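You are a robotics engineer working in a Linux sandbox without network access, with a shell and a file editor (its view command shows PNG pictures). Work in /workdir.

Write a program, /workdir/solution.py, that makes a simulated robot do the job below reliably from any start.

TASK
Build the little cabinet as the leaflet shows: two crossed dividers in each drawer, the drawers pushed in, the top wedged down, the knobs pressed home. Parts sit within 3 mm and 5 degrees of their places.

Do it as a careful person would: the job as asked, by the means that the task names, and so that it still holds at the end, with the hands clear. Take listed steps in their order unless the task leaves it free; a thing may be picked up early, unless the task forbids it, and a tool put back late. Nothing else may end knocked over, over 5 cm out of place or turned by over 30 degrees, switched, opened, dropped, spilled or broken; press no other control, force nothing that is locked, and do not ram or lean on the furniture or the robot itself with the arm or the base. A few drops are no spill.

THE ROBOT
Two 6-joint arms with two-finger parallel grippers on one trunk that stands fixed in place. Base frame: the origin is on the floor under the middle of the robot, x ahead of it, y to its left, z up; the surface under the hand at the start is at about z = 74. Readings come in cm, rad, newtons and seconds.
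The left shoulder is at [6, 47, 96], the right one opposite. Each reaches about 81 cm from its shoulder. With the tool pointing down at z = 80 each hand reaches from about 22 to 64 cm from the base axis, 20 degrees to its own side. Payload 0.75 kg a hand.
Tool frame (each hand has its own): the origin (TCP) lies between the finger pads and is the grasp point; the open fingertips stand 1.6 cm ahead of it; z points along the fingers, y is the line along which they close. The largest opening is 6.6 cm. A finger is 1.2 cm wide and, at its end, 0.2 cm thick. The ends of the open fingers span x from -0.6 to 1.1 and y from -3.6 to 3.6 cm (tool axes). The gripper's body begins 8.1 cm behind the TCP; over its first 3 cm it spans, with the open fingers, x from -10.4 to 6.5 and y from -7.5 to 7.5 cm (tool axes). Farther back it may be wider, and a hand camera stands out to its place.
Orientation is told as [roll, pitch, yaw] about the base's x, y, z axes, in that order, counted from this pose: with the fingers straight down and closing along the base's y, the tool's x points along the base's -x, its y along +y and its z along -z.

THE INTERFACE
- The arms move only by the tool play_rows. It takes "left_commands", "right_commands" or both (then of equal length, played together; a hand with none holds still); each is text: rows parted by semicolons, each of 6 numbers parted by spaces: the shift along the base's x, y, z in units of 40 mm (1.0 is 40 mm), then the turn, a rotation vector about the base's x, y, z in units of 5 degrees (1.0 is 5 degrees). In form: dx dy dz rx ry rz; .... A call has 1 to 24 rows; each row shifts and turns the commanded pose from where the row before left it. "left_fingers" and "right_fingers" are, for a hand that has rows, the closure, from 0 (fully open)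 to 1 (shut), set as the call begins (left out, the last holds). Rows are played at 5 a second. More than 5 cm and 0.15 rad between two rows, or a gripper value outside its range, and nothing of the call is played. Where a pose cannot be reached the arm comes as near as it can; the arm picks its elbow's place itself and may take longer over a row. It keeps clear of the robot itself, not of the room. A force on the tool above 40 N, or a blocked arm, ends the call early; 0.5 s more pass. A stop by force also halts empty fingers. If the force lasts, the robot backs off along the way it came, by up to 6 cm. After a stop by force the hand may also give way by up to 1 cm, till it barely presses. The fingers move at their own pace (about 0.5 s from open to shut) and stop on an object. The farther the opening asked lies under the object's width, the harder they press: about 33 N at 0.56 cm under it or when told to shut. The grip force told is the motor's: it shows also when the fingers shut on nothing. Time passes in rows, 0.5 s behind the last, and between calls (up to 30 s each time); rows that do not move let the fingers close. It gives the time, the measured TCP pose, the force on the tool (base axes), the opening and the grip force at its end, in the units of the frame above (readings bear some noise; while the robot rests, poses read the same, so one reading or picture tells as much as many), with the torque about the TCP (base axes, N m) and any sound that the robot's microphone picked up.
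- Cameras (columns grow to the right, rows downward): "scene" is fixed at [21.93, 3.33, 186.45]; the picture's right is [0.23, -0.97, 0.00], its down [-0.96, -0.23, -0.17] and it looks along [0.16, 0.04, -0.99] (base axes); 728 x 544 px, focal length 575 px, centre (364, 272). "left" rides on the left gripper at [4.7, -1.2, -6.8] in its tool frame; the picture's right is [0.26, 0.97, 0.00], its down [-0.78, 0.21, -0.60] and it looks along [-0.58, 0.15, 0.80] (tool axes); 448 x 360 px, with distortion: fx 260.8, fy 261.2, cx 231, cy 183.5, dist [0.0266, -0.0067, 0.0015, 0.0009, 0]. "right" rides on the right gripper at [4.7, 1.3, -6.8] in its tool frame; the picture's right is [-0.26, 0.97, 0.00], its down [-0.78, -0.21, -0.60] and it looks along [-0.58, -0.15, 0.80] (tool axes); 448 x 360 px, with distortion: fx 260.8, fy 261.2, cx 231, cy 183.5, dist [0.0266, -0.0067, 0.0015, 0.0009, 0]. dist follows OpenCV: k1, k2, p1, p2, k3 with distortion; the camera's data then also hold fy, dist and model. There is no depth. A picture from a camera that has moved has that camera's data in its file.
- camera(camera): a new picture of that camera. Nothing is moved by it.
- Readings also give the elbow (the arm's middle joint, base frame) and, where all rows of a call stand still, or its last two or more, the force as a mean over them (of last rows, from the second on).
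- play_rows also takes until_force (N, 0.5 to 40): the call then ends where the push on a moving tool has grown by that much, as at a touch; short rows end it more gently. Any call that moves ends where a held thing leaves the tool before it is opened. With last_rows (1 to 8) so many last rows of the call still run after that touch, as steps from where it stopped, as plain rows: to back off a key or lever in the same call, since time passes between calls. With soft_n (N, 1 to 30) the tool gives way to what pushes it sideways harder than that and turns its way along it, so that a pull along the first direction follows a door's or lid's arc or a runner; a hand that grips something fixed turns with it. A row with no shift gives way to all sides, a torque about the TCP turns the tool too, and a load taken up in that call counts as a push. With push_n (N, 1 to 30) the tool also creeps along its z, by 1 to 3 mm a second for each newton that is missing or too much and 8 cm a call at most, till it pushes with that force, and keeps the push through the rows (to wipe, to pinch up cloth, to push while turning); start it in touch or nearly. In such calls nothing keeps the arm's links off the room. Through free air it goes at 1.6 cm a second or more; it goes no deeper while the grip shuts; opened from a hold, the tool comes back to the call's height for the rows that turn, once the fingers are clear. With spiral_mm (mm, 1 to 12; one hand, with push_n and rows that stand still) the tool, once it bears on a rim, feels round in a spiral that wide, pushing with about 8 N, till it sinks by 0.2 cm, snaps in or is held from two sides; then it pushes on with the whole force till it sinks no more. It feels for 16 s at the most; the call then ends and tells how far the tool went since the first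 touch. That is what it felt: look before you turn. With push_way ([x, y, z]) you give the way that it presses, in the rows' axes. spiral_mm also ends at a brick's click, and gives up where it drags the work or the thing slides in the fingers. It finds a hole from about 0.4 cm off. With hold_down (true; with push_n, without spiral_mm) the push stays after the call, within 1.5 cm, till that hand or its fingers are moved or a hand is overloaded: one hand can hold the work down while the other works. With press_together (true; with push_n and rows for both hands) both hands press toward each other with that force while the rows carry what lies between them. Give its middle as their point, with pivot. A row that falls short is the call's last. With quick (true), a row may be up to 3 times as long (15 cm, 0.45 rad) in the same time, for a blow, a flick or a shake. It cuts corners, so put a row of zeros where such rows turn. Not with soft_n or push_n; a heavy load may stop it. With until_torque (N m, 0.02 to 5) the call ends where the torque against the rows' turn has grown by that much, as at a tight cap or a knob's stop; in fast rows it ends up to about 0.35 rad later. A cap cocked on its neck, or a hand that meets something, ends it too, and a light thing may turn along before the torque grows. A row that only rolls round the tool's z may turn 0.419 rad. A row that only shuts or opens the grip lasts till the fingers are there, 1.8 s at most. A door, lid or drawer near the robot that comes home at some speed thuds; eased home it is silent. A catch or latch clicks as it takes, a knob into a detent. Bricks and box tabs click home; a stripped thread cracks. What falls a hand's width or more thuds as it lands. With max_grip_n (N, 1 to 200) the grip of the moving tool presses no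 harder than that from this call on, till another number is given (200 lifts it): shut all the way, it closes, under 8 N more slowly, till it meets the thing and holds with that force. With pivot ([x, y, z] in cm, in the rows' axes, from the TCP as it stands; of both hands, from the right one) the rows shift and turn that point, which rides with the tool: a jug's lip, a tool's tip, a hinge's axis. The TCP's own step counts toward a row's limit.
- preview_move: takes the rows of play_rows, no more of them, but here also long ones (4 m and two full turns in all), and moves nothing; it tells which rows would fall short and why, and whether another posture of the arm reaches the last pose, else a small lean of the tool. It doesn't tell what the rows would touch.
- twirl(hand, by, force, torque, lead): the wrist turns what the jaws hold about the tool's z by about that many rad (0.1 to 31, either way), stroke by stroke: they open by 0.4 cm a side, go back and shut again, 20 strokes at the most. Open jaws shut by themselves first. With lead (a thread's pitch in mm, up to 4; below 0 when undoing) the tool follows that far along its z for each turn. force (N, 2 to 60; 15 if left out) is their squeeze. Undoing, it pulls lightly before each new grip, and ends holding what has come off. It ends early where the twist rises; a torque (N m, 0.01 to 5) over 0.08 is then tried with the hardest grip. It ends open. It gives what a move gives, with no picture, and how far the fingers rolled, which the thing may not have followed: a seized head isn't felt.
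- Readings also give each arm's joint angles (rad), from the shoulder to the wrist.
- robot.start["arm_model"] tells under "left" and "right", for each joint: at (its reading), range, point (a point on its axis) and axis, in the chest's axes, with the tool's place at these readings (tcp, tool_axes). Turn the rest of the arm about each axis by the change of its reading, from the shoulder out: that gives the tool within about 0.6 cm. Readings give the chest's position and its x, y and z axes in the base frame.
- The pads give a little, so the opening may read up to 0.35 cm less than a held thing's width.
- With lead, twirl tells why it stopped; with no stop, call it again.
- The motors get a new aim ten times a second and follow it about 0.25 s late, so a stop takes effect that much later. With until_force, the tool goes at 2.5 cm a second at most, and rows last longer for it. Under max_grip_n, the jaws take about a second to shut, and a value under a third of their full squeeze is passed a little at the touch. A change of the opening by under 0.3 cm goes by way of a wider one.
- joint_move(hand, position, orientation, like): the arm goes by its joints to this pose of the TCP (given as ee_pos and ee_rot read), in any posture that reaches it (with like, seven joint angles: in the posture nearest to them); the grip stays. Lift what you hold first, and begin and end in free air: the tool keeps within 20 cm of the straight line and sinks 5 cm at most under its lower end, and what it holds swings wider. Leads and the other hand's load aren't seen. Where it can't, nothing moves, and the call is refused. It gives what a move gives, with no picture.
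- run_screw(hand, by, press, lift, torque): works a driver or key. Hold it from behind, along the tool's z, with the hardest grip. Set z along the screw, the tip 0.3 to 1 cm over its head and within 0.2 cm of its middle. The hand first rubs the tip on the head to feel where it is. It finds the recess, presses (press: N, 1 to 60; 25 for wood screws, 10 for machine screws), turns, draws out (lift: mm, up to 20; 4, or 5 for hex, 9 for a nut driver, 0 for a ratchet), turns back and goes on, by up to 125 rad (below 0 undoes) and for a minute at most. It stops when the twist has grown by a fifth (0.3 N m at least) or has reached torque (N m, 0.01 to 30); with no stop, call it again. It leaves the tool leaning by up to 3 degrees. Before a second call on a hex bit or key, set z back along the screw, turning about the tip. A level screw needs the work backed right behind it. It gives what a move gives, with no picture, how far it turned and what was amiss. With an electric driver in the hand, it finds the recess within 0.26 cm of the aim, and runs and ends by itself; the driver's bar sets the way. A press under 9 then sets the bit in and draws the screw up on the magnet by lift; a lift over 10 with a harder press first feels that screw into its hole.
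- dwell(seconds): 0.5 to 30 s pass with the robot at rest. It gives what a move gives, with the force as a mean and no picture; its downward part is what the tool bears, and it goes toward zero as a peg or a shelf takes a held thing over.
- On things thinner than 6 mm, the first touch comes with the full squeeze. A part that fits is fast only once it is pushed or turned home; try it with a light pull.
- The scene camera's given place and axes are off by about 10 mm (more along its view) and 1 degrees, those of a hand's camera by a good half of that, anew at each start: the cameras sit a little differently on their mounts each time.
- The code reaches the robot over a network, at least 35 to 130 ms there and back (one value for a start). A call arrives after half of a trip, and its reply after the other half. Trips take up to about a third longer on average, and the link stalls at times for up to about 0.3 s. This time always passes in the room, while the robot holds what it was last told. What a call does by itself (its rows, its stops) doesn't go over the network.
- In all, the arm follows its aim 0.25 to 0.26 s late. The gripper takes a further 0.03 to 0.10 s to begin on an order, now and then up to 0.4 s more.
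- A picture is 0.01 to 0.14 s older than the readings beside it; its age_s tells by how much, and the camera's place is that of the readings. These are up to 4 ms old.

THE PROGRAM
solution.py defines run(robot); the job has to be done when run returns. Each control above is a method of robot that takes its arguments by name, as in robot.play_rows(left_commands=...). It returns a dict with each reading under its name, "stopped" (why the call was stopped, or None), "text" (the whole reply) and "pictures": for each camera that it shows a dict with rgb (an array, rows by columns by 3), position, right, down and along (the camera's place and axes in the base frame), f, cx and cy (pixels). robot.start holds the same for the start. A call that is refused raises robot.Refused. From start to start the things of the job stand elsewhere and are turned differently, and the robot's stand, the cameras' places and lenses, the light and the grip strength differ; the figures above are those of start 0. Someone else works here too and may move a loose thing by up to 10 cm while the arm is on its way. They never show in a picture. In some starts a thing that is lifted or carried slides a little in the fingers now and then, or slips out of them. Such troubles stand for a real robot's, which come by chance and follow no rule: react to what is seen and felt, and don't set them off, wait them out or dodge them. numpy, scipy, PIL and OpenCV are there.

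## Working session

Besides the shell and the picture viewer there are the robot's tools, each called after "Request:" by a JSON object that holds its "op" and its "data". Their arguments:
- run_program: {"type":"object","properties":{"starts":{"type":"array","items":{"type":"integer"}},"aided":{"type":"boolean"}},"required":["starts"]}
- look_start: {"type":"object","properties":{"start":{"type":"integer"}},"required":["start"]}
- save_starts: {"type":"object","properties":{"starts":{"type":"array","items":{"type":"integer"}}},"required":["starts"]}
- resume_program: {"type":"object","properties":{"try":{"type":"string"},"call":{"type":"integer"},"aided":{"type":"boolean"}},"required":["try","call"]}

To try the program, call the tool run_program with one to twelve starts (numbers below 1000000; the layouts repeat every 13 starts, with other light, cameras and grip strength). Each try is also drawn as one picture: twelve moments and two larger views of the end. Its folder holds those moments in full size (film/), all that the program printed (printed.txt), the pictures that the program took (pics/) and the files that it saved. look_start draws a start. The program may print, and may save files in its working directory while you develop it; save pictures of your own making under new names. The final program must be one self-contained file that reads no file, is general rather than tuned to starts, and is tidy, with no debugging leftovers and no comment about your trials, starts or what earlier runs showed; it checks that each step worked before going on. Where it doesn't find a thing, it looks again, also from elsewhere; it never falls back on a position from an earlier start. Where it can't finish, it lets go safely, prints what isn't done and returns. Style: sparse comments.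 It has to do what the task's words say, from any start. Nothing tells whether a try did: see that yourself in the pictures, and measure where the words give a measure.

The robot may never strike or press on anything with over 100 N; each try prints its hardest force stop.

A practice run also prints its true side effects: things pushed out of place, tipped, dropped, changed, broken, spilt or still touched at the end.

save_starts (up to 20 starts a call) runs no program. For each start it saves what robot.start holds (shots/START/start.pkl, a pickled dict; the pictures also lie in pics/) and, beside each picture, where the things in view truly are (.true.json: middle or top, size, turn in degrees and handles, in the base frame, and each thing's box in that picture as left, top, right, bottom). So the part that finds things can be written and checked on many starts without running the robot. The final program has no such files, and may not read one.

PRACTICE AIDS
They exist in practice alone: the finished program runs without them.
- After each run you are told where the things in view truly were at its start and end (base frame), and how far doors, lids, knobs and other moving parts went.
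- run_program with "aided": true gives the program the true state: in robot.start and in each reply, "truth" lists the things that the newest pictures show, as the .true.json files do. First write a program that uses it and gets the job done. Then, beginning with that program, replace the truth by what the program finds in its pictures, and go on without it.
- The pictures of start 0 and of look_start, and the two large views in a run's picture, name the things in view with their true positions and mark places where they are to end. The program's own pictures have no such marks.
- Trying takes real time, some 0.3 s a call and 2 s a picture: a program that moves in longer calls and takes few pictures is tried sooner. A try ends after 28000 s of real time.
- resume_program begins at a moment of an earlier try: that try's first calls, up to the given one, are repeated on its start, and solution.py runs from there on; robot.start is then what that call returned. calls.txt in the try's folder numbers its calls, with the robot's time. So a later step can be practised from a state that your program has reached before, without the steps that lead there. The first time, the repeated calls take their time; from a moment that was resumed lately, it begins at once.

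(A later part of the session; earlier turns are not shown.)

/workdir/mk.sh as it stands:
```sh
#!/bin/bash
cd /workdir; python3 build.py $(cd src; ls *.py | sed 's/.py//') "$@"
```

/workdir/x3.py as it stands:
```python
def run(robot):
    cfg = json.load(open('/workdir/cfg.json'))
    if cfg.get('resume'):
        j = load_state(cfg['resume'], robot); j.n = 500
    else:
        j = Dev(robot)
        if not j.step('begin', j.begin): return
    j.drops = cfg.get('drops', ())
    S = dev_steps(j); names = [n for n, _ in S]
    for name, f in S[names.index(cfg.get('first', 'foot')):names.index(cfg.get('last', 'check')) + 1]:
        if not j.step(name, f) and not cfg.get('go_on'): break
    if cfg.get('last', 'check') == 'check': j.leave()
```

```bash
cd /workdir && cat src/i_survey.py && cat mall.sh && cat t61.py
```

```text
NAMES = {FOOT: "foot", TOP: "top", DRAWER: "drawer", SIDES[1]: "left side", SIDES[-1]: "right side", BACK: "back",
         LONG_DIVIDER: "long divider", SHORT_DIVIDER: "short divider", WEDGE: "wedge", KNOB: "knob",
         PANEL_RACK: "panel rack", DIVIDER_RACK: "divider rack", KNOB_BLOCK: "block"}
QUARTER = math.pi / 2
STATIONS = [{side: forward(side, vec(swing * sign, lean, bend, 0, 1.6, 0))[0] for side, (swing, lean, bend) in (
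    (outer, (0.18, 0.3, 1.0)), (inner, (-1.15, 0.6, 0.65))) for sign in [np.sign(SHOULDER[side][1])]}
    for outer, inner in itertools.permutations(SHOULDER)] + [PARKED]
# The ways in which the small parts lie, the usual one first.
RESTS = {WEDGE: [resting(WEDGE, turn) for turn in (np.zeros(3), EX * QUARTER, -EX * QUARTER,
                                                   rotvec(rot(EY * 0.098) @ rot(EX * math.pi)))],
         KNOB: [resting(KNOB, EY * turn) for turn in (QUARTER, 0, 0.385, -QUARTER)]}


def part(shape, local=None, parent=None):
    return Frame(resting(shape) if local is None else local, parent, shape, NAMES[shape])


def panel_rack():
    rack = part(PANEL_RACK)
    return [rack, part(SIDES[1], pose((0, 6, 2.2)), rack), part(SIDES[-1], pose((0, -1.02, 2.2)), rack),
            part(BACK, moved(flat(0, -6.02, 0.55, -QUARTER), turn=0.037 * EX), rack)]


def divider_rack():
    rack = part(DIVIDER_RACK)
    return [rack] + [part(shape, slot, rack) for slot, shape in SLOTS]


def toppled(thing):
    return thing.T[2, :3] @ RESTS[thing.shape][0][2, :3] < 0.9


def middle_of(thing):
    return apply(thing.T, thing.shape.middle)


class Survey(Bench):
    """Finds the parts and learns the errors of the cameras and the arms."""

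    def all_of(self, *shapes):
        return [thing for thing in self.things if thing.shape in shapes]

    def the(self, shape):
        return self.all_of(shape)[0]

    def find_mounts(self):
        for arm in self.arms:
            view = View(self.robot.start["pictures"][arm.side], arm.camera)
            Fit([view], arm.fingers, arm.fingers, [arm.camera], spread((0.5, 0.5, 0.9), 0.007), 3).search(4, 4000)

    def spot(self, view, members, yaws, besides=(), count=4):
        """Puts an assembly where the scene picture shows it; tells how well it matches there."""
        root, results = members[0], []
        root.local = rest = resting(root.shape)
        known = [thing for thing in self.things if thing not in members] + list(besides)
        for T in flat_places(view, members, np.array(yaws) * DEG, count, known):
            root.local = T @ rest
            fit = Fit([view], members, members + known, [root], lying(root.T, 0.6, 0.06), 3).refine((4, 3, 2))
            results.append((fit.score, fit.overall(), root.local))
        _, match, root.local = max(results, key=lambda result: result[0])
        return match

    def spot_plates(self, view):
        """The top and the foot have one outline, so both ways of telling them apart are tried."""
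        results = []
        for shapes in ((TOP, FOOT), (FOOT, TOP)):
            first, second = plates = [part(shape) for shape in shapes]
            match = self.spot(view, [first], range(0, 180, 5)) + self.spot(view, [second], range(0, 180, 5), [first])
            results.append((match, plates))
        return max(results, key=lambda result: result[0])[1]

    def whole_table(self):
        """A scene view pieced together from pictures with the arms in several places; it leaves them parked."""
        images, weights = [], []
        for k, stations in enumerate(STATIONS):
            for side, T in stations.items():
                self.place_joints(getattr(self, side), T)
            view = self.view()
            clear = cv2.distanceTransform(np.uint8(~silhouette(view, view.blockers)), cv2.DIST_L2, 3)
            images.append(view.rgb), weights.append(np.exp(clear.clip(0, 50) / 3 + k)[..., None])
        rgb = np.sum(np.multiply(images, weights), 0) / np.sum(weights, 0)
        return View({**self.robot.start["pictures"]["scene"], "rgb": rgb.round().astype(np.uint8)}, self.scene_camera)

    def find_large_parts(self, view):
        """Finds them all anew, and corrects the camera's pose by them; tells how well each then matches."""
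        def keep(root, *members):
            self.add(root, lying(root.T, 6, 0.2, 0.02, 0.002))
            for member in members:
                self.add(member, spread(0.07, (0.015, 0.03 if member.shape is BACK else 0.01, 0.01)))
        self.things.clear()
        self.belief.reset(self.scene_camera, spread((0.8, 0.8, 1.3), 0.015))
        for drawer in (part(DRAWER) for _ in range(3)):
            self.spot(view, [drawer], range(0, 360, 5))
            keep(drawer)
        for plate in self.spot_plates(view):
            keep(plate)
        for members in (panel_rack(), divider_rack(), [part(KNOB_BLOCK)]):
            self.spot(view, members, range(-20, 21, 5))
            keep(*members)
        return self.learn([view], near=True)

    def find_again(self, view, root, match):
        """Searches a scene picture for a better place of a large part; tells how well it then matches."""
        members, before = [root] + [thing for thing in self.things if thing.parent and thing.root is root], root.local
        found = self.spot(view, members, yaw_of(before) / DEG + np.arange(-45, 46, 5))
        if found < max(0.65, match + 0.08) or norm(root.place - before[:3, 3]) > 20:
            root.local = before
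            return match
        self.belief.reset(root, lying(root.T, 0.3, 0.03, 0.02, 0.002))
        self.learn([view], near=True)
        return found

    def astray(self, matches, limit):
        """The large parts on the table that do not match the pictures."""
        return [thing for thing, share in matches.items()
                if share < limit and thing.parent is None and thing.shape not in (*RESTS, *BOARDS) and thing not in self.lost]

    def check_scene(self):
        """Looks at the whole table and finds anew what has been moved; tells whether all was found."""
        matches = self.look(None)
        return all([self.find_again(self.views[0], thing, matches[thing]) > 0.55 for thing in self.astray(matches, 0.7)])

    def map_table(self, view):
        self.table, leaflet = table_and_leaflet(view, self.things)
        self.fixtures[1:] = [Frame(np.eye(4), None, leaflet)] if leaflet else []

    def candidates(self, view):
        """What may be a wedge or a knob in the view, the plainest first."""
        return [part(shape, flat(*place, 0, yaw or 0) @ RESTS[shape][0])
                for place, yaw in dark_spots(view, self.things, self.table) for shape in [KNOB if yaw is None else WEDGE]]

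    def note_small_parts(self, view):
        self.spots = self.candidates(view)[:5 - len(self.all_of(WEDGE, KNOB))]

    def darkness(self, thing, view):
        """The share of a small part's place in the view that is as dark as such a part."""
        points = apply(thing.T, 0.4 * thing.shape.middle + 0.6 * thing.shape.skin(0.4))
        points = points[view.sees(points, [other for other in self.things if other is not thing])]
        columns, rows = view.project(points).astype(int).T
        return np.mean(view.image[rows, columns, 1] < 75) if len(points) > 10 else 0.0

    def recognise(self, view, place):
        """The small part that a close view shows about a place, or None."""
        def merit(fit, odds):
            return fit.score * odds * self.darkness(fit.shown[0], view)
        fits = []
        for shape, rests in RESTS.items():
            for k, rest in enumerate(rests):
                for yaw in range(0, 360, 360 if abs(rest[2, 0]) > 0.9 else 30):
                    thing = part(shape, flat(*place[:2], 0, yaw * DEG) @ rest)
                    fit = Fit([view], [thing], self.things + [thing], [thing], lying(thing.T, 0.6, 0.15, 0.05, 0.015), 2.5)
                    for twist in fit.guesses(1, 600):
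                        fit.step_by(twist)
                        fits.append((fit.refine((4, 2)), 1.0 if k else 1.08))
        fits.sort(key=lambda entry: -merit(*entry))
        fits = [(fit.search(2, 600), odds) for fit, odds in fits[:6]]
        for fit, _ in sorted(fits, key=lambda entry: -merit(*entry)):
            thing, = fit.shown
            if fit.overall() > (0.55 if thing.shape is KNOB else 0.68) and self.darkness(thing, view) > 0.7:
                return thing
        return None

    def identify(self, spot):
        """Looks at a spot closely; gives the part that lies there, or None."""
        point, thing = middle_of(spot), None
        for arm in sorted(self.arms, key=lambda arm: norm(point - SHOULDER[arm.side])):
            across = spot.T[:3, 1] * (spot.shape is WEDGE)
            if arm.held is None and self.observe(arm, [spot], point, 15, lambda along: abs(along @ across) - 4 * abs(along[2] + 0.75)):
                self.look(arm)
                thing = self.recognise(self.views[0], point)
                if thing:
                    self.add(thing, lying(thing.T, 0.3, 0.05, 0.02, 0.002))
                    self.learn(self.views, near=True)
                    break
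        self.spots.remove(spot)
        return thing

    def find_fallen(self, thing, point):
        """Searches about a point for a large part that may lie in any way; gives the seat that it has dropped into, if any."""
        known, seats = [other for other in self.things if other.root is not thing], list(filter(None, (thing.home, thing.seat)))
        arm = min(self.arms, key=lambda arm: (arm.held is not None, norm(point - SHOULDER[arm.side])))
        side, thinnest = self.rng.normal(size=3), (thing.shape.high - thing.shape.low).argmin()
        self.look(None)
        views = [self.views[0].frozen(self.fixtures[1:])]
        for subjects, distance, liking in (([], 14, lambda along: along @ side - 5 * abs(along[2] + 0.85)),
                                           ([thing], 9, lambda along: 2 * abs(along @ thing.T[:3, thinnest]) - along @ side / 2)):
            if self.observe(arm, subjects, middle_of(thing) if subjects else point, distance + 1.6 * thing.shape.radius, liking):
                self.look(arm)
                views.append(self.views[0].frozen(self.fixtures[1:]))
            match, thing.local = Fall(views, thing.shape, point, known, self.rng).best([thing.T] + [seat.T for seat in seats])
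            self.belief.reset(thing, spread(0.2, 0.04))
        if match < 0.6:
            raise Trouble(f"the fallen {thing.name} is not to be seen")
        corners = thing.shape.corners
        return next((seat for seat in seats if seat.parent and np.allclose(
            np.sort(apply(inv(seat.T) @ thing.T, corners), 0), np.sort(corners, 0), atol=0.5)), None)

    def overviews(self):
        """Views of the table: from the scene camera, then from the hands."""
        for arm in self.arms:
            self.park(arm)
        self.check_scene()
        yield self.views[0]
        for x, y in itertools.product((35, 58), (-38, -14, 10, 34)):
            arm = self.left if y > 0 else self.right
            if self.observe(arm, [], vec(x, y, TABLE), 32, lambda along: -4 * along[2]):
                self.look(arm)
                yield self.views[0]

    def find_small_part(self, shape):
        """Searches the table till a loose wedge or knob is known."""
        views = self.overviews()
        while all(thing.parent for thing in self.all_of(shape)):
            if self.spots:
                self.identify(min(self.spots, key=lambda spot: spot.shape is not shape))
            elif view := next(views, None):
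                self.note_small_parts(view)
            else:
                raise Trouble(f"no {NAMES[shape]} is to be seen")

    def vantages(self, arm, point, distance):
        """Postures from which the hand's camera looks at the point, and the camera's pose at each."""
        for heading, lean, roll in itertools.product(range(0, 360, 30), (0, 22, 44, 66), (0, 60, 180, 300)):
            if lean or not roll:
                T = pose(R=tool_axes(heading * DEG, lean * DEG, roll * DEG))
                camera = T @ arm.camera.local
                T[:3, 3] = point - distance * camera[:3, 2] - camera[:3, 3]
                q = arm.solve(T) if camera[2, 2] < -0.15 else None
                if q is not None:
                    yield q, T @ arm.camera.local

    def observe(self, arm, subjects, point, distance=17.0, liking=lambda along: 0.0):
        """Brings a hand's camera to where it sees most of the subjects' edges near the point."""
        near = [t for t in self.obstacles([arm.tool]) + self.other(arm).body
                if norm(middle_of(t) - point) < distance + t.shape.radius + 5]
        options = [(0.5 * strain(q[None]) + 0.02 * rows_between(arm.q, q) - liking(camera[:3, 2]) + extra, q, camera[:3, 3])
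                   for scale, extra in ((1, 0), (1.4, 0.5), (2, 1.5)) for q, camera in self.vantages(arm, point, scale * distance)]
        rated = []
        for cost, q, eye in sorted(options, key=lambda option: option[0]):
            if len(rated) < 14 and self.clearance(arm, [q], None if arm.held else OPEN, self.cargo(arm))[0] > 1.5:
                for subject in subjects:
                    points = apply(subject.T, subject.shape.samples(apply(inv(subject.T), eye), 0.04)[0])
                    points = points[np.linalg.norm(points - point, axis=1) < 0.55 * distance]
                    for thing in near:
                        points = points[~thing.shape.hides(apply(inv(thing.T), eye), apply(inv(thing.T), points))]
                    cost -= math.log(len(points) + 1) / len(subjects)
                rated.append((cost, q))
        for _, q in sorted(rated, key=lambda option: option[0])[:3]:
            path = self.route(arm, q, None if arm.held else OPEN)
            if path:
                self.run_along(arm, path, None if arm.held else OPEN)
                return True
        return False

    def find_arm_errors(self):
        """Looks at the parts from several sides with each hand."""
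        foot, top, rack, dividers = map(self.the, (FOOT, TOP, PANEL_RACK, DIVIDER_RACK))
        drawers = sorted(self.all_of(DRAWER), key=lambda drawer: drawer.place[0])
        tours = {self.right: ((top, 20, 60), (foot, 80, 45), (rack, -20, 45), (top, 120, 70), (rack, 40, 70)),
                 self.left: ((drawers[1], -20, 60), (foot, -80, 45), (dividers, 20, 45), (drawers[0], -120, 70),
                             (drawers[2], -40, 70))}
        for arm, tour in tours.items():
            good = 0
            for thing, heading, dip in tour:
                wanted = rot(EZ * heading * DEG) @ rot(EY * dip * DEG) @ EX
                if self.observe(arm, [thing], thing.place + EZ * (8 if thing is rack else 1), 27 if good < 2 else 22,
                                lambda along: 6 * along @ wanted):
                    good += self.look(arm).get(thing, 0) > 0.5
            self.park(arm)
            if good < 3:
                raise Trouble(f"the {arm.side} hand's camera does not find the parts")
#!/bin/bash
cd /workdir; echo "$@" | tr ' ' '\n' | xargs -P 2 -I{} sh -c 'timeout 500 python3 -u mock.py {} > v/mock{}.txt 2>&1'
for n in "$@"; do grep '!!\|Error' v/mock$n.txt; tail -n 1 v/mock$n.txt | sed 's/longd:l0.. short:l0.. //g' | cut -c1-420; done
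exec(open('/workdir/dev.py').read())
def trial(m,th,seat,tag):
    for it in range(4):
        t=time.process_time(); P=m.placings(th,seat); p=m.plan(th,P)
        if p: print(tag,it,'plan %.1f'%p.cost,p.arm.side); return
        mv=m.plan_move(th,HANDY,lambda:m.cost_of(th,P),()); w=1
        if not mv and th.shape in RESTS: mv=m.plan_move(th,HANDY,lambda:5*toppled(th),()); w=2
        print(tag,it,'move',w,mv and (mv[0].place.round(1),mv[0].T[2,:3].round(1),round(mv[1].cost,1)),'%.0fs'%(time.process_time()-t),end=' | ')
        if not mv: print('shove',bool(m.plan_shove(th))); return
        th.local=laid_flat(WEDGE,mv[0].T) if th.shape is WEDGE else mv[0].T
m=load_state('runs/042_start31/cp_0587_top.pkl'); m.spots=[s for s in m.spots if s.shape is KNOB][:0]
F=m.the(FOOT);rng=np.random.default_rng(int(sys.argv[1]))
if 0:
  for k in range(3):
    th=part(WEDGE,flat(63.22,-4.3,0,0)@RESTS[WEDGE][0]); m.things.append(th); trial(m,th,wedge_seat(F,1),'far'); m.things.remove(th)
for shape,r in ((WEDGE,3),(WEDGE,1),(KNOB,1),(KNOB,2),(KNOB,3)):
  for k in range(3):
    while 1:
        T=flat(rng.uniform(24,60),rng.uniform(-50,10),0,rng.uniform(0,6.3))@RESTS[shape][r]
        if m.gaps_at(shape,[T],m.obstacles())[0]>0.5: break
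    th=part(shape,T); m.things.append(th)
    trial(m,th,wedge_seat(F,1) if shape is WEDGE else knob_seat(m.all_of(DRAWER)[k]),f'{th.name}{r} {th.place[:2].round()} {yaw_of(T)/DEG:.0f}'); m.things.remove(th)
```

```bash
cd /workdir && ./mk.sh x_dev.py x3.py && cat mock.py | head -120 && cat src/m_job.py
```

```text
3110 lines
exec(open('/workdir/dev.py').read())
KNOBS={0:[(50.6,-24),(36,-42.3),(40,13.2)],1:[(72.3,-22.4),(49,-30),(44,-42)],2:[(45,-23.5),(59.5,-33),(51.2,-41.8)],3:[(66.5,-10.5),(38.9,-38.7),(61,-31.8)],4:[(47.9,-33),(72,-30),(35,-37)],
 5:[(65,-19.7),(55.5,-22.6),(49.7,-24)],6:[(62,-38.2),(38,-40.7),(34,-48)],7:[(68.9,-32.7),(62.5,-41.5),(49,-48)],8:[(31.2,-51.8),(23.7,-3),(36.3,-46.8)],9:[(64.4,-28.6),(42.7,-33),(55,-40)],10:[(32.2,-40.2),(38,-43),(63,-15)],11:[(50,-24),(42,-33),(35,-34)],12:[(60,-24.8),(35,-32.2),(55,-35)]}
WEDGES={9:[(32.7,-47.8,5),(46.4,-49.4,9)]}
class FakeRobot:
    def __init__(s,n): s.start=start(n)
class Mock(Job):
    verbose=True
    def __init__(s,n):
        s.n=n;s.t=0;s.calls=0;s.pics=0;s.worst=9;s.trace=[]
        super().__init__(FakeRobot(n))
    def place_joints(s,arm,T):
        arm.q=inverse(arm.side,T);arm.refresh();s.t+=2
    def follow(s,arm,qs,gap=None,force=(0,0,0)):
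        s.t+=0.2*len(qs)+0.6;s.calls+=1
        if gap is not None:
            arm.gap=gap if gap>0 else s._w
        arm.q=np.array(qs[-1]);arm.refresh()
    def play(s,aims,gap=None): s.t+=1
    def bear(s,arm,thing,way,*a):
        if arm.held: s.slide(arm,moved(arm.tool.T,0.4*way))
        s.trace.append(('F',arm.side[0],arm.strength(arm.q,way)))
        if arm.strength(arm.q,way)>20: s.fast.add(thing)
    def tell(s,what,thing,plan,T):
        if s.verbose: print('    %s %s %s cost %.2f lean %.0f short %.1f'%(what,thing.name,plan.arm.side,plan.cost,math.acos(min(1,-T[2,2]))/DEG,plan.short),'tip',apply(plan.grip.T,FINGER_TIP).round(1),'z',plan.grip.T[:3,2].round(1),'x',plan.grip.T[:3,0].round(1))
        s.trace.append((what+thing.name,plan.arm.side[0],plan.cost))
    def grasp(s,thing,plan):
        s._w=plan.grip.width;s.tell('',thing,plan,thing.T@plan.like@plan.grip.T)
        super().grasp(thing,plan);s._w=0
    def face(s,thing,way,plan,*a):
        super().face(thing,way,plan,*a)
        if plan: s.tell('push',thing,plan,thing.T@plan.grip.T)
        return plan
    def find_in_hand(s,arm): return 0
    def learn(s,views,near=False): return {t:1.0 for t in s.things}
    def lean(s,arm,seat,beside):
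        p=super().lean(arm,seat,beside);return p-0.3*seat.way*(beside[1]>0.8)
    def look(s,*arms):
        s.pics+=len(arms);s.views=[];return {t:1.0 for t in s.things}
    def setup(s):
        for arm in s.arms: s.place_joints(arm,PARKED[arm.side])
        n=s.n;W=[]
        for t in truth(n):
            x,y,z=t['centre'];a=(t['yaw']+90)*DEG;nm=t['name']
            M=None
            if nm=='cabinet foot': M=[part(FOOT)]
            if nm=='cabinet top': M=[part(TOP)]
            if nm=='drawer box': M=[part(DRAWER)]
            if nm=='tusk wedge': W.append((x,y,t['yaw']))
            if nm=='cabinet back':
                M=panel_rack();y+=6.2;a=0;s.add(part(KNOB_BLOCK,flat(x-15,y-16.5,74)),spread(0.1,0.01))
            if M:
                M[0].local=flat(x,y,0,a)@M[0].local
                for m in M: s.add(m,spread(0.1,0.01))
        for x,y,a in WEDGES.get(n,W): s.add(part(WEDGE,flat(x,y,74,(a+180)*DEG)),spread(0.1,0.01))
        for x,y in KNOBS[n]: s.add(part(KNOB,flat(x,y,0)@RESTS[KNOB][0]),spread(0.1,0.01))
        x,y,z=[t for t in truth(n) if t['name']=='long divider'][0]['centre']
        M=divider_rack();M[0].local=flat(x+11.22,y,74)
        for m in M: s.add(m,spread(0.1,0.01))
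        R=s.the(PANEL_RACK).place;edge=R[0]-27.3
        s.table=(FIELD[...,0]>edge)&(FIELD[...,1]>-45)&(FIELD[...,0]<75)
        s.fixtures.append(Frame(np.eye(4),None,Shape(pieces=[[(x+0.25*r,y+R[1]+13.5,74+r) for x,y in((R[0]+19,7),(R[0]+19,50),(90,7),(90,50)) for r in(0,30)]])))
if __name__=='__main__':
  Mock.verbose='-q' not in sys.argv
  for n in [int(a) for a in sys.argv[1:] if a.isdigit()]:
    m=Mock(n);m.setup();t00=time.time()
    for name,f in dev_steps(m):
        t=time.time();t0=m.t
        try: f()
        except Trouble as e: print('  !!',name,e);break
        if m.verbose: print('  ',name,'cpu %.1f sim %.0f'%(time.time()-t,m.t-t0))
    F=m.the(FOOT);print(n,'site',F.place[:2].round(0),round(yaw_of(F.T)/DEG),'sim %.0f cpu %.0f'%(m.t,time.time()-t00),' '.join('%s:%s%.1f'%(a.replace(' ','')[:5],b,c) for a,b,c in m.trace))
BUILDING_ROOM = Shape([((-7, 8), (-10.1, 10.1), (-2.2, 17)), ((-18, 0), (-7.5, 7.5), (-0.6, 13))])
SURROUNDINGS = Shape(pieces=BUILDING_ROOM.pieces + [box_corners((-9, 24), (-17, 17), (-2.2, 3))])


def side_seat(foot, sign):
    return Seat(pose((0, sign * SIDE_Y, 0)), foot, TENON_DEPTH, box_corners((-3, 3), (0,), (-TENON_DEPTH,)))


def back_seat(foot):
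    return Seat(pose((GROOVE_X, 0, 0)), foot, SIDE_HEIGHT, (7 * EY, -7 * EY), shorts=(0.0, 0.7, 1.4, 2.1, 2.8))


def divider_seat(drawer, shape):
    return Seat(flat(CROSSING_X, 0, DRAWER_FLOOR, QUARTER * (shape is SHORT_DIVIDER)), drawer, DRAWER_HEIGHT - DRAWER_FLOOR,
                (shape.low * EY, shape.high * EY))


def drawer_seat(foot, level):
    return Seat(pose((-0.55, 0, RUNNER_TOPS[level])), foot, 9.9, box_corners((DRAWER_HALF,), (-6.5, 6.5), (1.8,)), EX,
                (0, 0, 0.25 if level == 2 else 0.1), (0.0, 2.0, 3.0, 3.7, 4.3, 5.0))


def top_seat(foot):
    return Seat(pose((0, 0, SIDE_HEIGHT)), foot, TENON_TOP - SIDE_HEIGHT, (SIDE_Y * EY, -SIDE_Y * EY))


def wedge_seat(foot, sign):
    return Seat(flat(0, sign * (SIDE_Y + 0.3), SIDE_HEIGHT + TOP_THICKNESS, -sign * QUARTER), foot, 2.6, [(2.3, 0, 0.4)], EX,
                (0, 0, 0.15), (0.0, 1.2))


def knob_seat(drawer):
    return Seat(pose((-DRAWER_HALF, 0, HOLE_HEIGHT)), drawer, PEG_LENGTH, [PEG_LENGTH * EX], EX, wobble=0.06, tight=True)


class Job(Press):
    """The leaflet's steps."""

    def begin(self):
        self.find_mounts()
        view = self.whole_table()
        self.find_large_parts(view)
        for thing in self.astray(self.find_large_parts(view), 0.5):
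            raise Trouble(f"the {thing.name} is not to be seen")
        self.map_table(view)
        self.find_arm_errors()
        self.look(None)
        self.map_table(view)
        self.note_small_parts(self.views[0])

    def sites(self):
        """Poses of the foot at which the large things leave room to build, the likeliest first, each with a cost."""
        foot = self.the(FOOT)
        places = np.array(list(itertools.product(range(40, 53), range(-6, 17), range(-20, 21, 10))))
        poses = [flat(x, y, TABLE + FOOT_HEIGHT, yaw * DEG) for x, y, yaw in places]
        things = self.obstacles([foot])
        gaps = self.gaps_at(BUILDING_ROOM, poses, [thing for thing in things if thing.shape not in RESTS])
        crowding = 3 * np.exp(-np.abs(gaps) / 0.8) + 2 * (self.gaps_at(BUILDING_ROOM, poses, things) < 0.3)
        odds = crowding + (((places - (45, 3, -5)) / (5, 10, 20)) ** 2).sum(1) + self.rng.uniform(size=len(places))
        return [(poses[k], crowding[k]) for k in np.argsort(odds) if gaps[k] > 0.3]

    def carcass(self, site):
        """The large parts in their order, each with its seat."""
        foot = self.the(FOOT)
        return [(foot, Seat(site)), *[(self.the(SIDES[sign]), side_seat(foot, sign)) for sign in (1, -1)],
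                (self.the(BACK), back_seat(foot)),
                *[(drawer, drawer_seat(foot, level)) for level, drawer in enumerate(self.all_of(DRAWER))],
                (self.the(TOP), top_seat(foot))]

    def later_cost(self, site, thing):
        """What it would cost to mount a wedge or a knob from where it lies, once the large parts stand at a site."""
        seat = knob_seat(self.all_of(DRAWER)[1]) if thing.shape is KNOB else wedge_seat(self.the(FOOT), 1)
        with contextlib.ExitStack() as built:
            for large, place in self.carcass(site):
                built.enter_context(imagined((large, place.T, place.parent)))
            return self.cost_of(thing, self.placings(thing, seat))

    def effort(self, site):
        """What the building would cost with the foot at a site."""
        foot, drawers = self.the(FOOT), self.all_of(DRAWER)
        knobs = [thing for thing in self.things + self.spots if thing.shape is KNOB] + [part(KNOB)] * 3
        steps = [*self.carcass(site), *[(part(WEDGE), wedge_seat(foot, sign)) for sign in (1, -1)],
                 (knobs[0], knob_seat(drawers[0])), (knobs[1], knob_seat(drawers[2]))]
        total = 0
        with contextlib.ExitStack() as built:
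            for thing, seat in steps:
                placings = self.placings(thing, seat)
                plan = self.plan(thing, placings)
                cost = cheapest(placings.bounds, placings.surcharge)[1] + 3
                if plan is None and (cost == math.inf or thing.shape in (FOOT, *SIDES.values())):
                    return math.inf
                total += min(cost, plan.cost) if plan else cost
                built.enter_context(imagined((thing, seat.T, seat.parent)))
            press = self.plan_press(knobs[0], knob_seat(drawers[0]))
        return total + 2 * press.cost if press else math.inf

    def choose_site(self):
        rated = []
        for site, crowding in self.sites()[:80]:
            with imagined(*[(thing, moved(thing.T, -50 * EZ), None) for thing in self.in_the_way(site, RESTS)]):
                cost = self.effort(site) + crowding
            if cost < math.inf:
                rated.append((cost, site))
            if len(rated) == 8:
                break
        if not rated:
            raise Trouble("there is no room to build")
        return min(rated, key=lambda entry: entry[0])[1]

    def in_the_way(self, site, shapes, room=BUILDING_ROOM):
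        return [thing for thing in self.things + self.spots if thing.parent is None and thing.shape in shapes
                and self.gaps_at(thing.shape, [thing.T], [Frame(site, None, room)])[0] < 0.2]

    def clear(self, site):
        """Moves the small parts that lie in the way, or that no hand could take once the cabinet stands."""
        near = apply(site, (-14, 0, 0))[:2]
        for thing in self.in_the_way(site, RESTS, SURROUNDINGS):
            thing = self.identify(thing) if thing in self.spots else thing
            later = functools.partial(self.later_cost, site, thing)
            if thing and (thing in self.in_the_way(site, RESTS) or later() == math.inf):
                if not self.relocate(thing, near, later, [Frame(site, None, BUILDING_ROOM)]):
                    self.relocate(thing, near, avoid=[Frame(site, None, SURROUNDINGS)])
        for thing in self.in_the_way(site, RESTS):
            raise Trouble(f"a {thing.name} is in the way")

    def urgent(self, thing, cost):
        """Whether a loose part lies where the work is done, or keeps the fingers from a fallen divider."""
        if thing.shape not in DIVIDERS:
            return thing in self.in_the_way(self.the(FOOT).T, [thing.shape])
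        near = [other for other in self.all_of(*DIVIDERS if thing.parent else [DRAWER]) if other.parent is None]
        return self.gaps_at(thing.shape, [thing.T], near)[0] < 1.8 and (cost < math.inf or thing.parent is None)

    def part_for(self, shape, seat):
        """The part that is in the seat or in a hand; else the loose one that is easiest to bring there."""
        for thing in self.all_of(shape):
            if seat.has(thing) or self.holder(thing):
                return thing
        if shape in RESTS:
            self.find_small_part(shape)
        costs = {thing: self.cost_of(thing, self.placings(thing, seat)) for thing in self.all_of(shape)
                 if thing.parent is None or thing.parent.shape is DIVIDER_RACK}
        return min(costs, key=lambda thing: (not self.urgent(thing, costs[thing]), costs[thing], -thing.place[0]))

    def set_foot(self):
        foot = self.the(FOOT)
        if not self.holder(foot):
            self.site = self.choose_site()
            self.clear(self.site)
            self.fetch(foot, Seat(self.site))
        self.lay_down(self.holder(foot), self.site)

    def set_side(self, sign):
        self.mount(self.the(SIDES[sign]), side_seat(self.the(FOOT), sign))

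    def set_back(self):
        self.mount(self.the(BACK), back_seat(self.the(FOOT)))

    def set_divider(self, drawer, shape):
        seat = divider_seat(drawer, shape)
        divider = self.part_for(shape, seat)

        def effort():
            cost = max(self.cost_of(one, self.placings(one, divider_seat(drawer, one.shape))) for one in both)
            return cost if cost < 2 else math.inf
        both = [one for one in (divider, self.part_for(SHORT_DIVIDER, divider_seat(drawer, SHORT_DIVIDER)))
                if one.root.shape is DIVIDER_RACK and tilt_of(one.T) < 0.3]
        if divider in both and effort() == math.inf:
            self.relocate(drawer, drawer.place[:2], effort, [Frame(self.the(FOOT).T, None, BUILDING_ROOM)])
        self.mount(divider, seat)

    def set_drawer(self, level):
        seat = drawer_seat(self.the(FOOT), level)
        drawer = self.part_for(DRAWER, seat)
        self.mount(drawer, seat)
        if norm(drawer.place - seat.place) > 0.2:
            knobs = [knob for knob in self.all_of(KNOB) if knob.parent is drawer]
            self.push(drawer, seat, apply(knobs[0].local, KNOB_HEAD) if knobs else vec(-DRAWER_HALF, 0, 2.95))

    def set_top(self):
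        self.mount(self.the(TOP), top_seat(self.the(FOOT)))

    def set_wedge(self, sign):
        seat = wedge_seat(self.the(FOOT), sign)
        wedge = self.part_for(WEDGE, seat)
        self.mount(wedge, seat)
        if norm(wedge.place - seat.place) > 0.3:
            self.push(wedge, seat, vec(-2.3, 0, 0.65), 1.5)

    def set_knob(self, level):
        seat = knob_seat(sorted(self.all_of(DRAWER), key=lambda drawer: drawer.place[2])[level])
        knob = self.part_for(KNOB, seat)
        self.mount(knob, seat)
        if knob not in self.fast:
            self.press(knob, seat)

    def look_over(self):
        """Looks at all that is loose in the finished cabinet, and pushes home what has crept."""
        for level in range(3):
            self.set_drawer(level)
        for sign in (1, -1):
            self.set_wedge(sign)

    def leave(self):
        """Puts down what the hands hold and takes them out of the way."""
        for arm in self.arms:
            for put in (self.put_back, self.put_aside):
                with contextlib.suppress(Trouble):
                    if arm.held and self.holds(arm):
                        put(arm)
            with contextlib.suppress(Trouble):
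                self.park(arm)

    def steps(self):
        """What is to be done, in order: a name, the method and its arguments."""
        drawers, levels = sorted(self.all_of(DRAWER), key=lambda drawer: drawer.place[0]), ("bottom", "middle", "top")
        return ([("foot", self.set_foot)] + [(NAMES[SIDES[sign]], self.set_side, sign) for sign in (1, -1)]
                + [("back", self.set_back)]
                + [(f"{NAMES[shape]} {k + 1}", self.set_divider, drawer, shape)
                   for k, drawer in enumerate(drawers) for shape in (LONG_DIVIDER, SHORT_DIVIDER)]
                + [(f"{name} drawer", self.set_drawer, k) for k, name in enumerate(levels)] + [("top", self.set_top)]
                + [("left wedge", self.set_wedge, 1), ("right wedge", self.set_wedge, -1)]
                + [(f"{name} knob", self.set_knob, k) for k, name in enumerate(levels)] + [("last check", self.look_over)])
```

```bash
cd /workdir && OMP_NUM_THREADS=1 ./mall.sh 5 9; cat x3.py; free -m
```

```text
5 site [42.  8.] 0 sim 949 cpu 62 wedge:l2.4 foot:l1.2 lefts:l1.8 right:r0.6 back:r2.2 back:l0.7 longd:l1.0 short:l0.9 drawe:l2.9 pushd:l2.0 drawe:l1.6 pushd:l0.8 drawe:l0.5 top:r1.0 wedge:l1.6 wedge:r9.4 wedge:r1.6 knob:r3.0 pusht:l4.0 F:r16.4 pushk:l1.2 pusht:r4.9 F:l23.9 knob:r3.1 pusht:l0.8 F:r16.0 pushk:l1.1 pusht:r5.5 F:l23.9 knob:r2.4 pusht:l4.3 F:r15.9 pushk:l0.9 pusht:r5.7 F:l23.9
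9 site [44.  3.] -10 sim 921 cpu 66 foot:l1.3 lefts:r1.2 right:r0.5 back:r2.3 longd:l1.0 short:l0.9 drawe:l2.9 pushd:l0.8 drawe:l1.6 pushd:l0.7 drawe:l1.2 drawe:l0.5 top:r0.7 wedge:r2.0 wedge:l1.7 wedge:r1.5 knob:r2.9 pusht:l4.8 F:r16.6 pushk:l1.0 pusht:r4.3 F:l25.4 knob:r2.5 pusht:l7.7 F:r15.3 pushk:l0.8 pusht:r4.7 F:l25.4 knob:r2.0 pusht:l5.2 F:r16.4 pushk:l0.8 pusht:r5.0 F:l25.4
def run(robot):
    cfg = json.load(open('/workdir/cfg.json'))
    if cfg.get('resume'):
        j = load_state(cfg['resume'], robot); j.n = 500
    else:
        j = Dev(robot)
        if not j.step('begin', j.begin): return
    j.drops = cfg.get('drops', ())
    S = dev_steps(j); names = [n for n, _ in S]
    for name, f in S[names.index(cfg.get('first', 'foot')):names.index(cfg.get('last', 'check')) + 1]:
        if not j.step(name, f) and not cfg.get('go_on'): break
    if cfg.get('last', 'check') == 'check': j.leave()
               total        used        free      shared  buff/cache   available
Mem:            3984         373        3460          13         404        3611
Swap:              0           0           0
```

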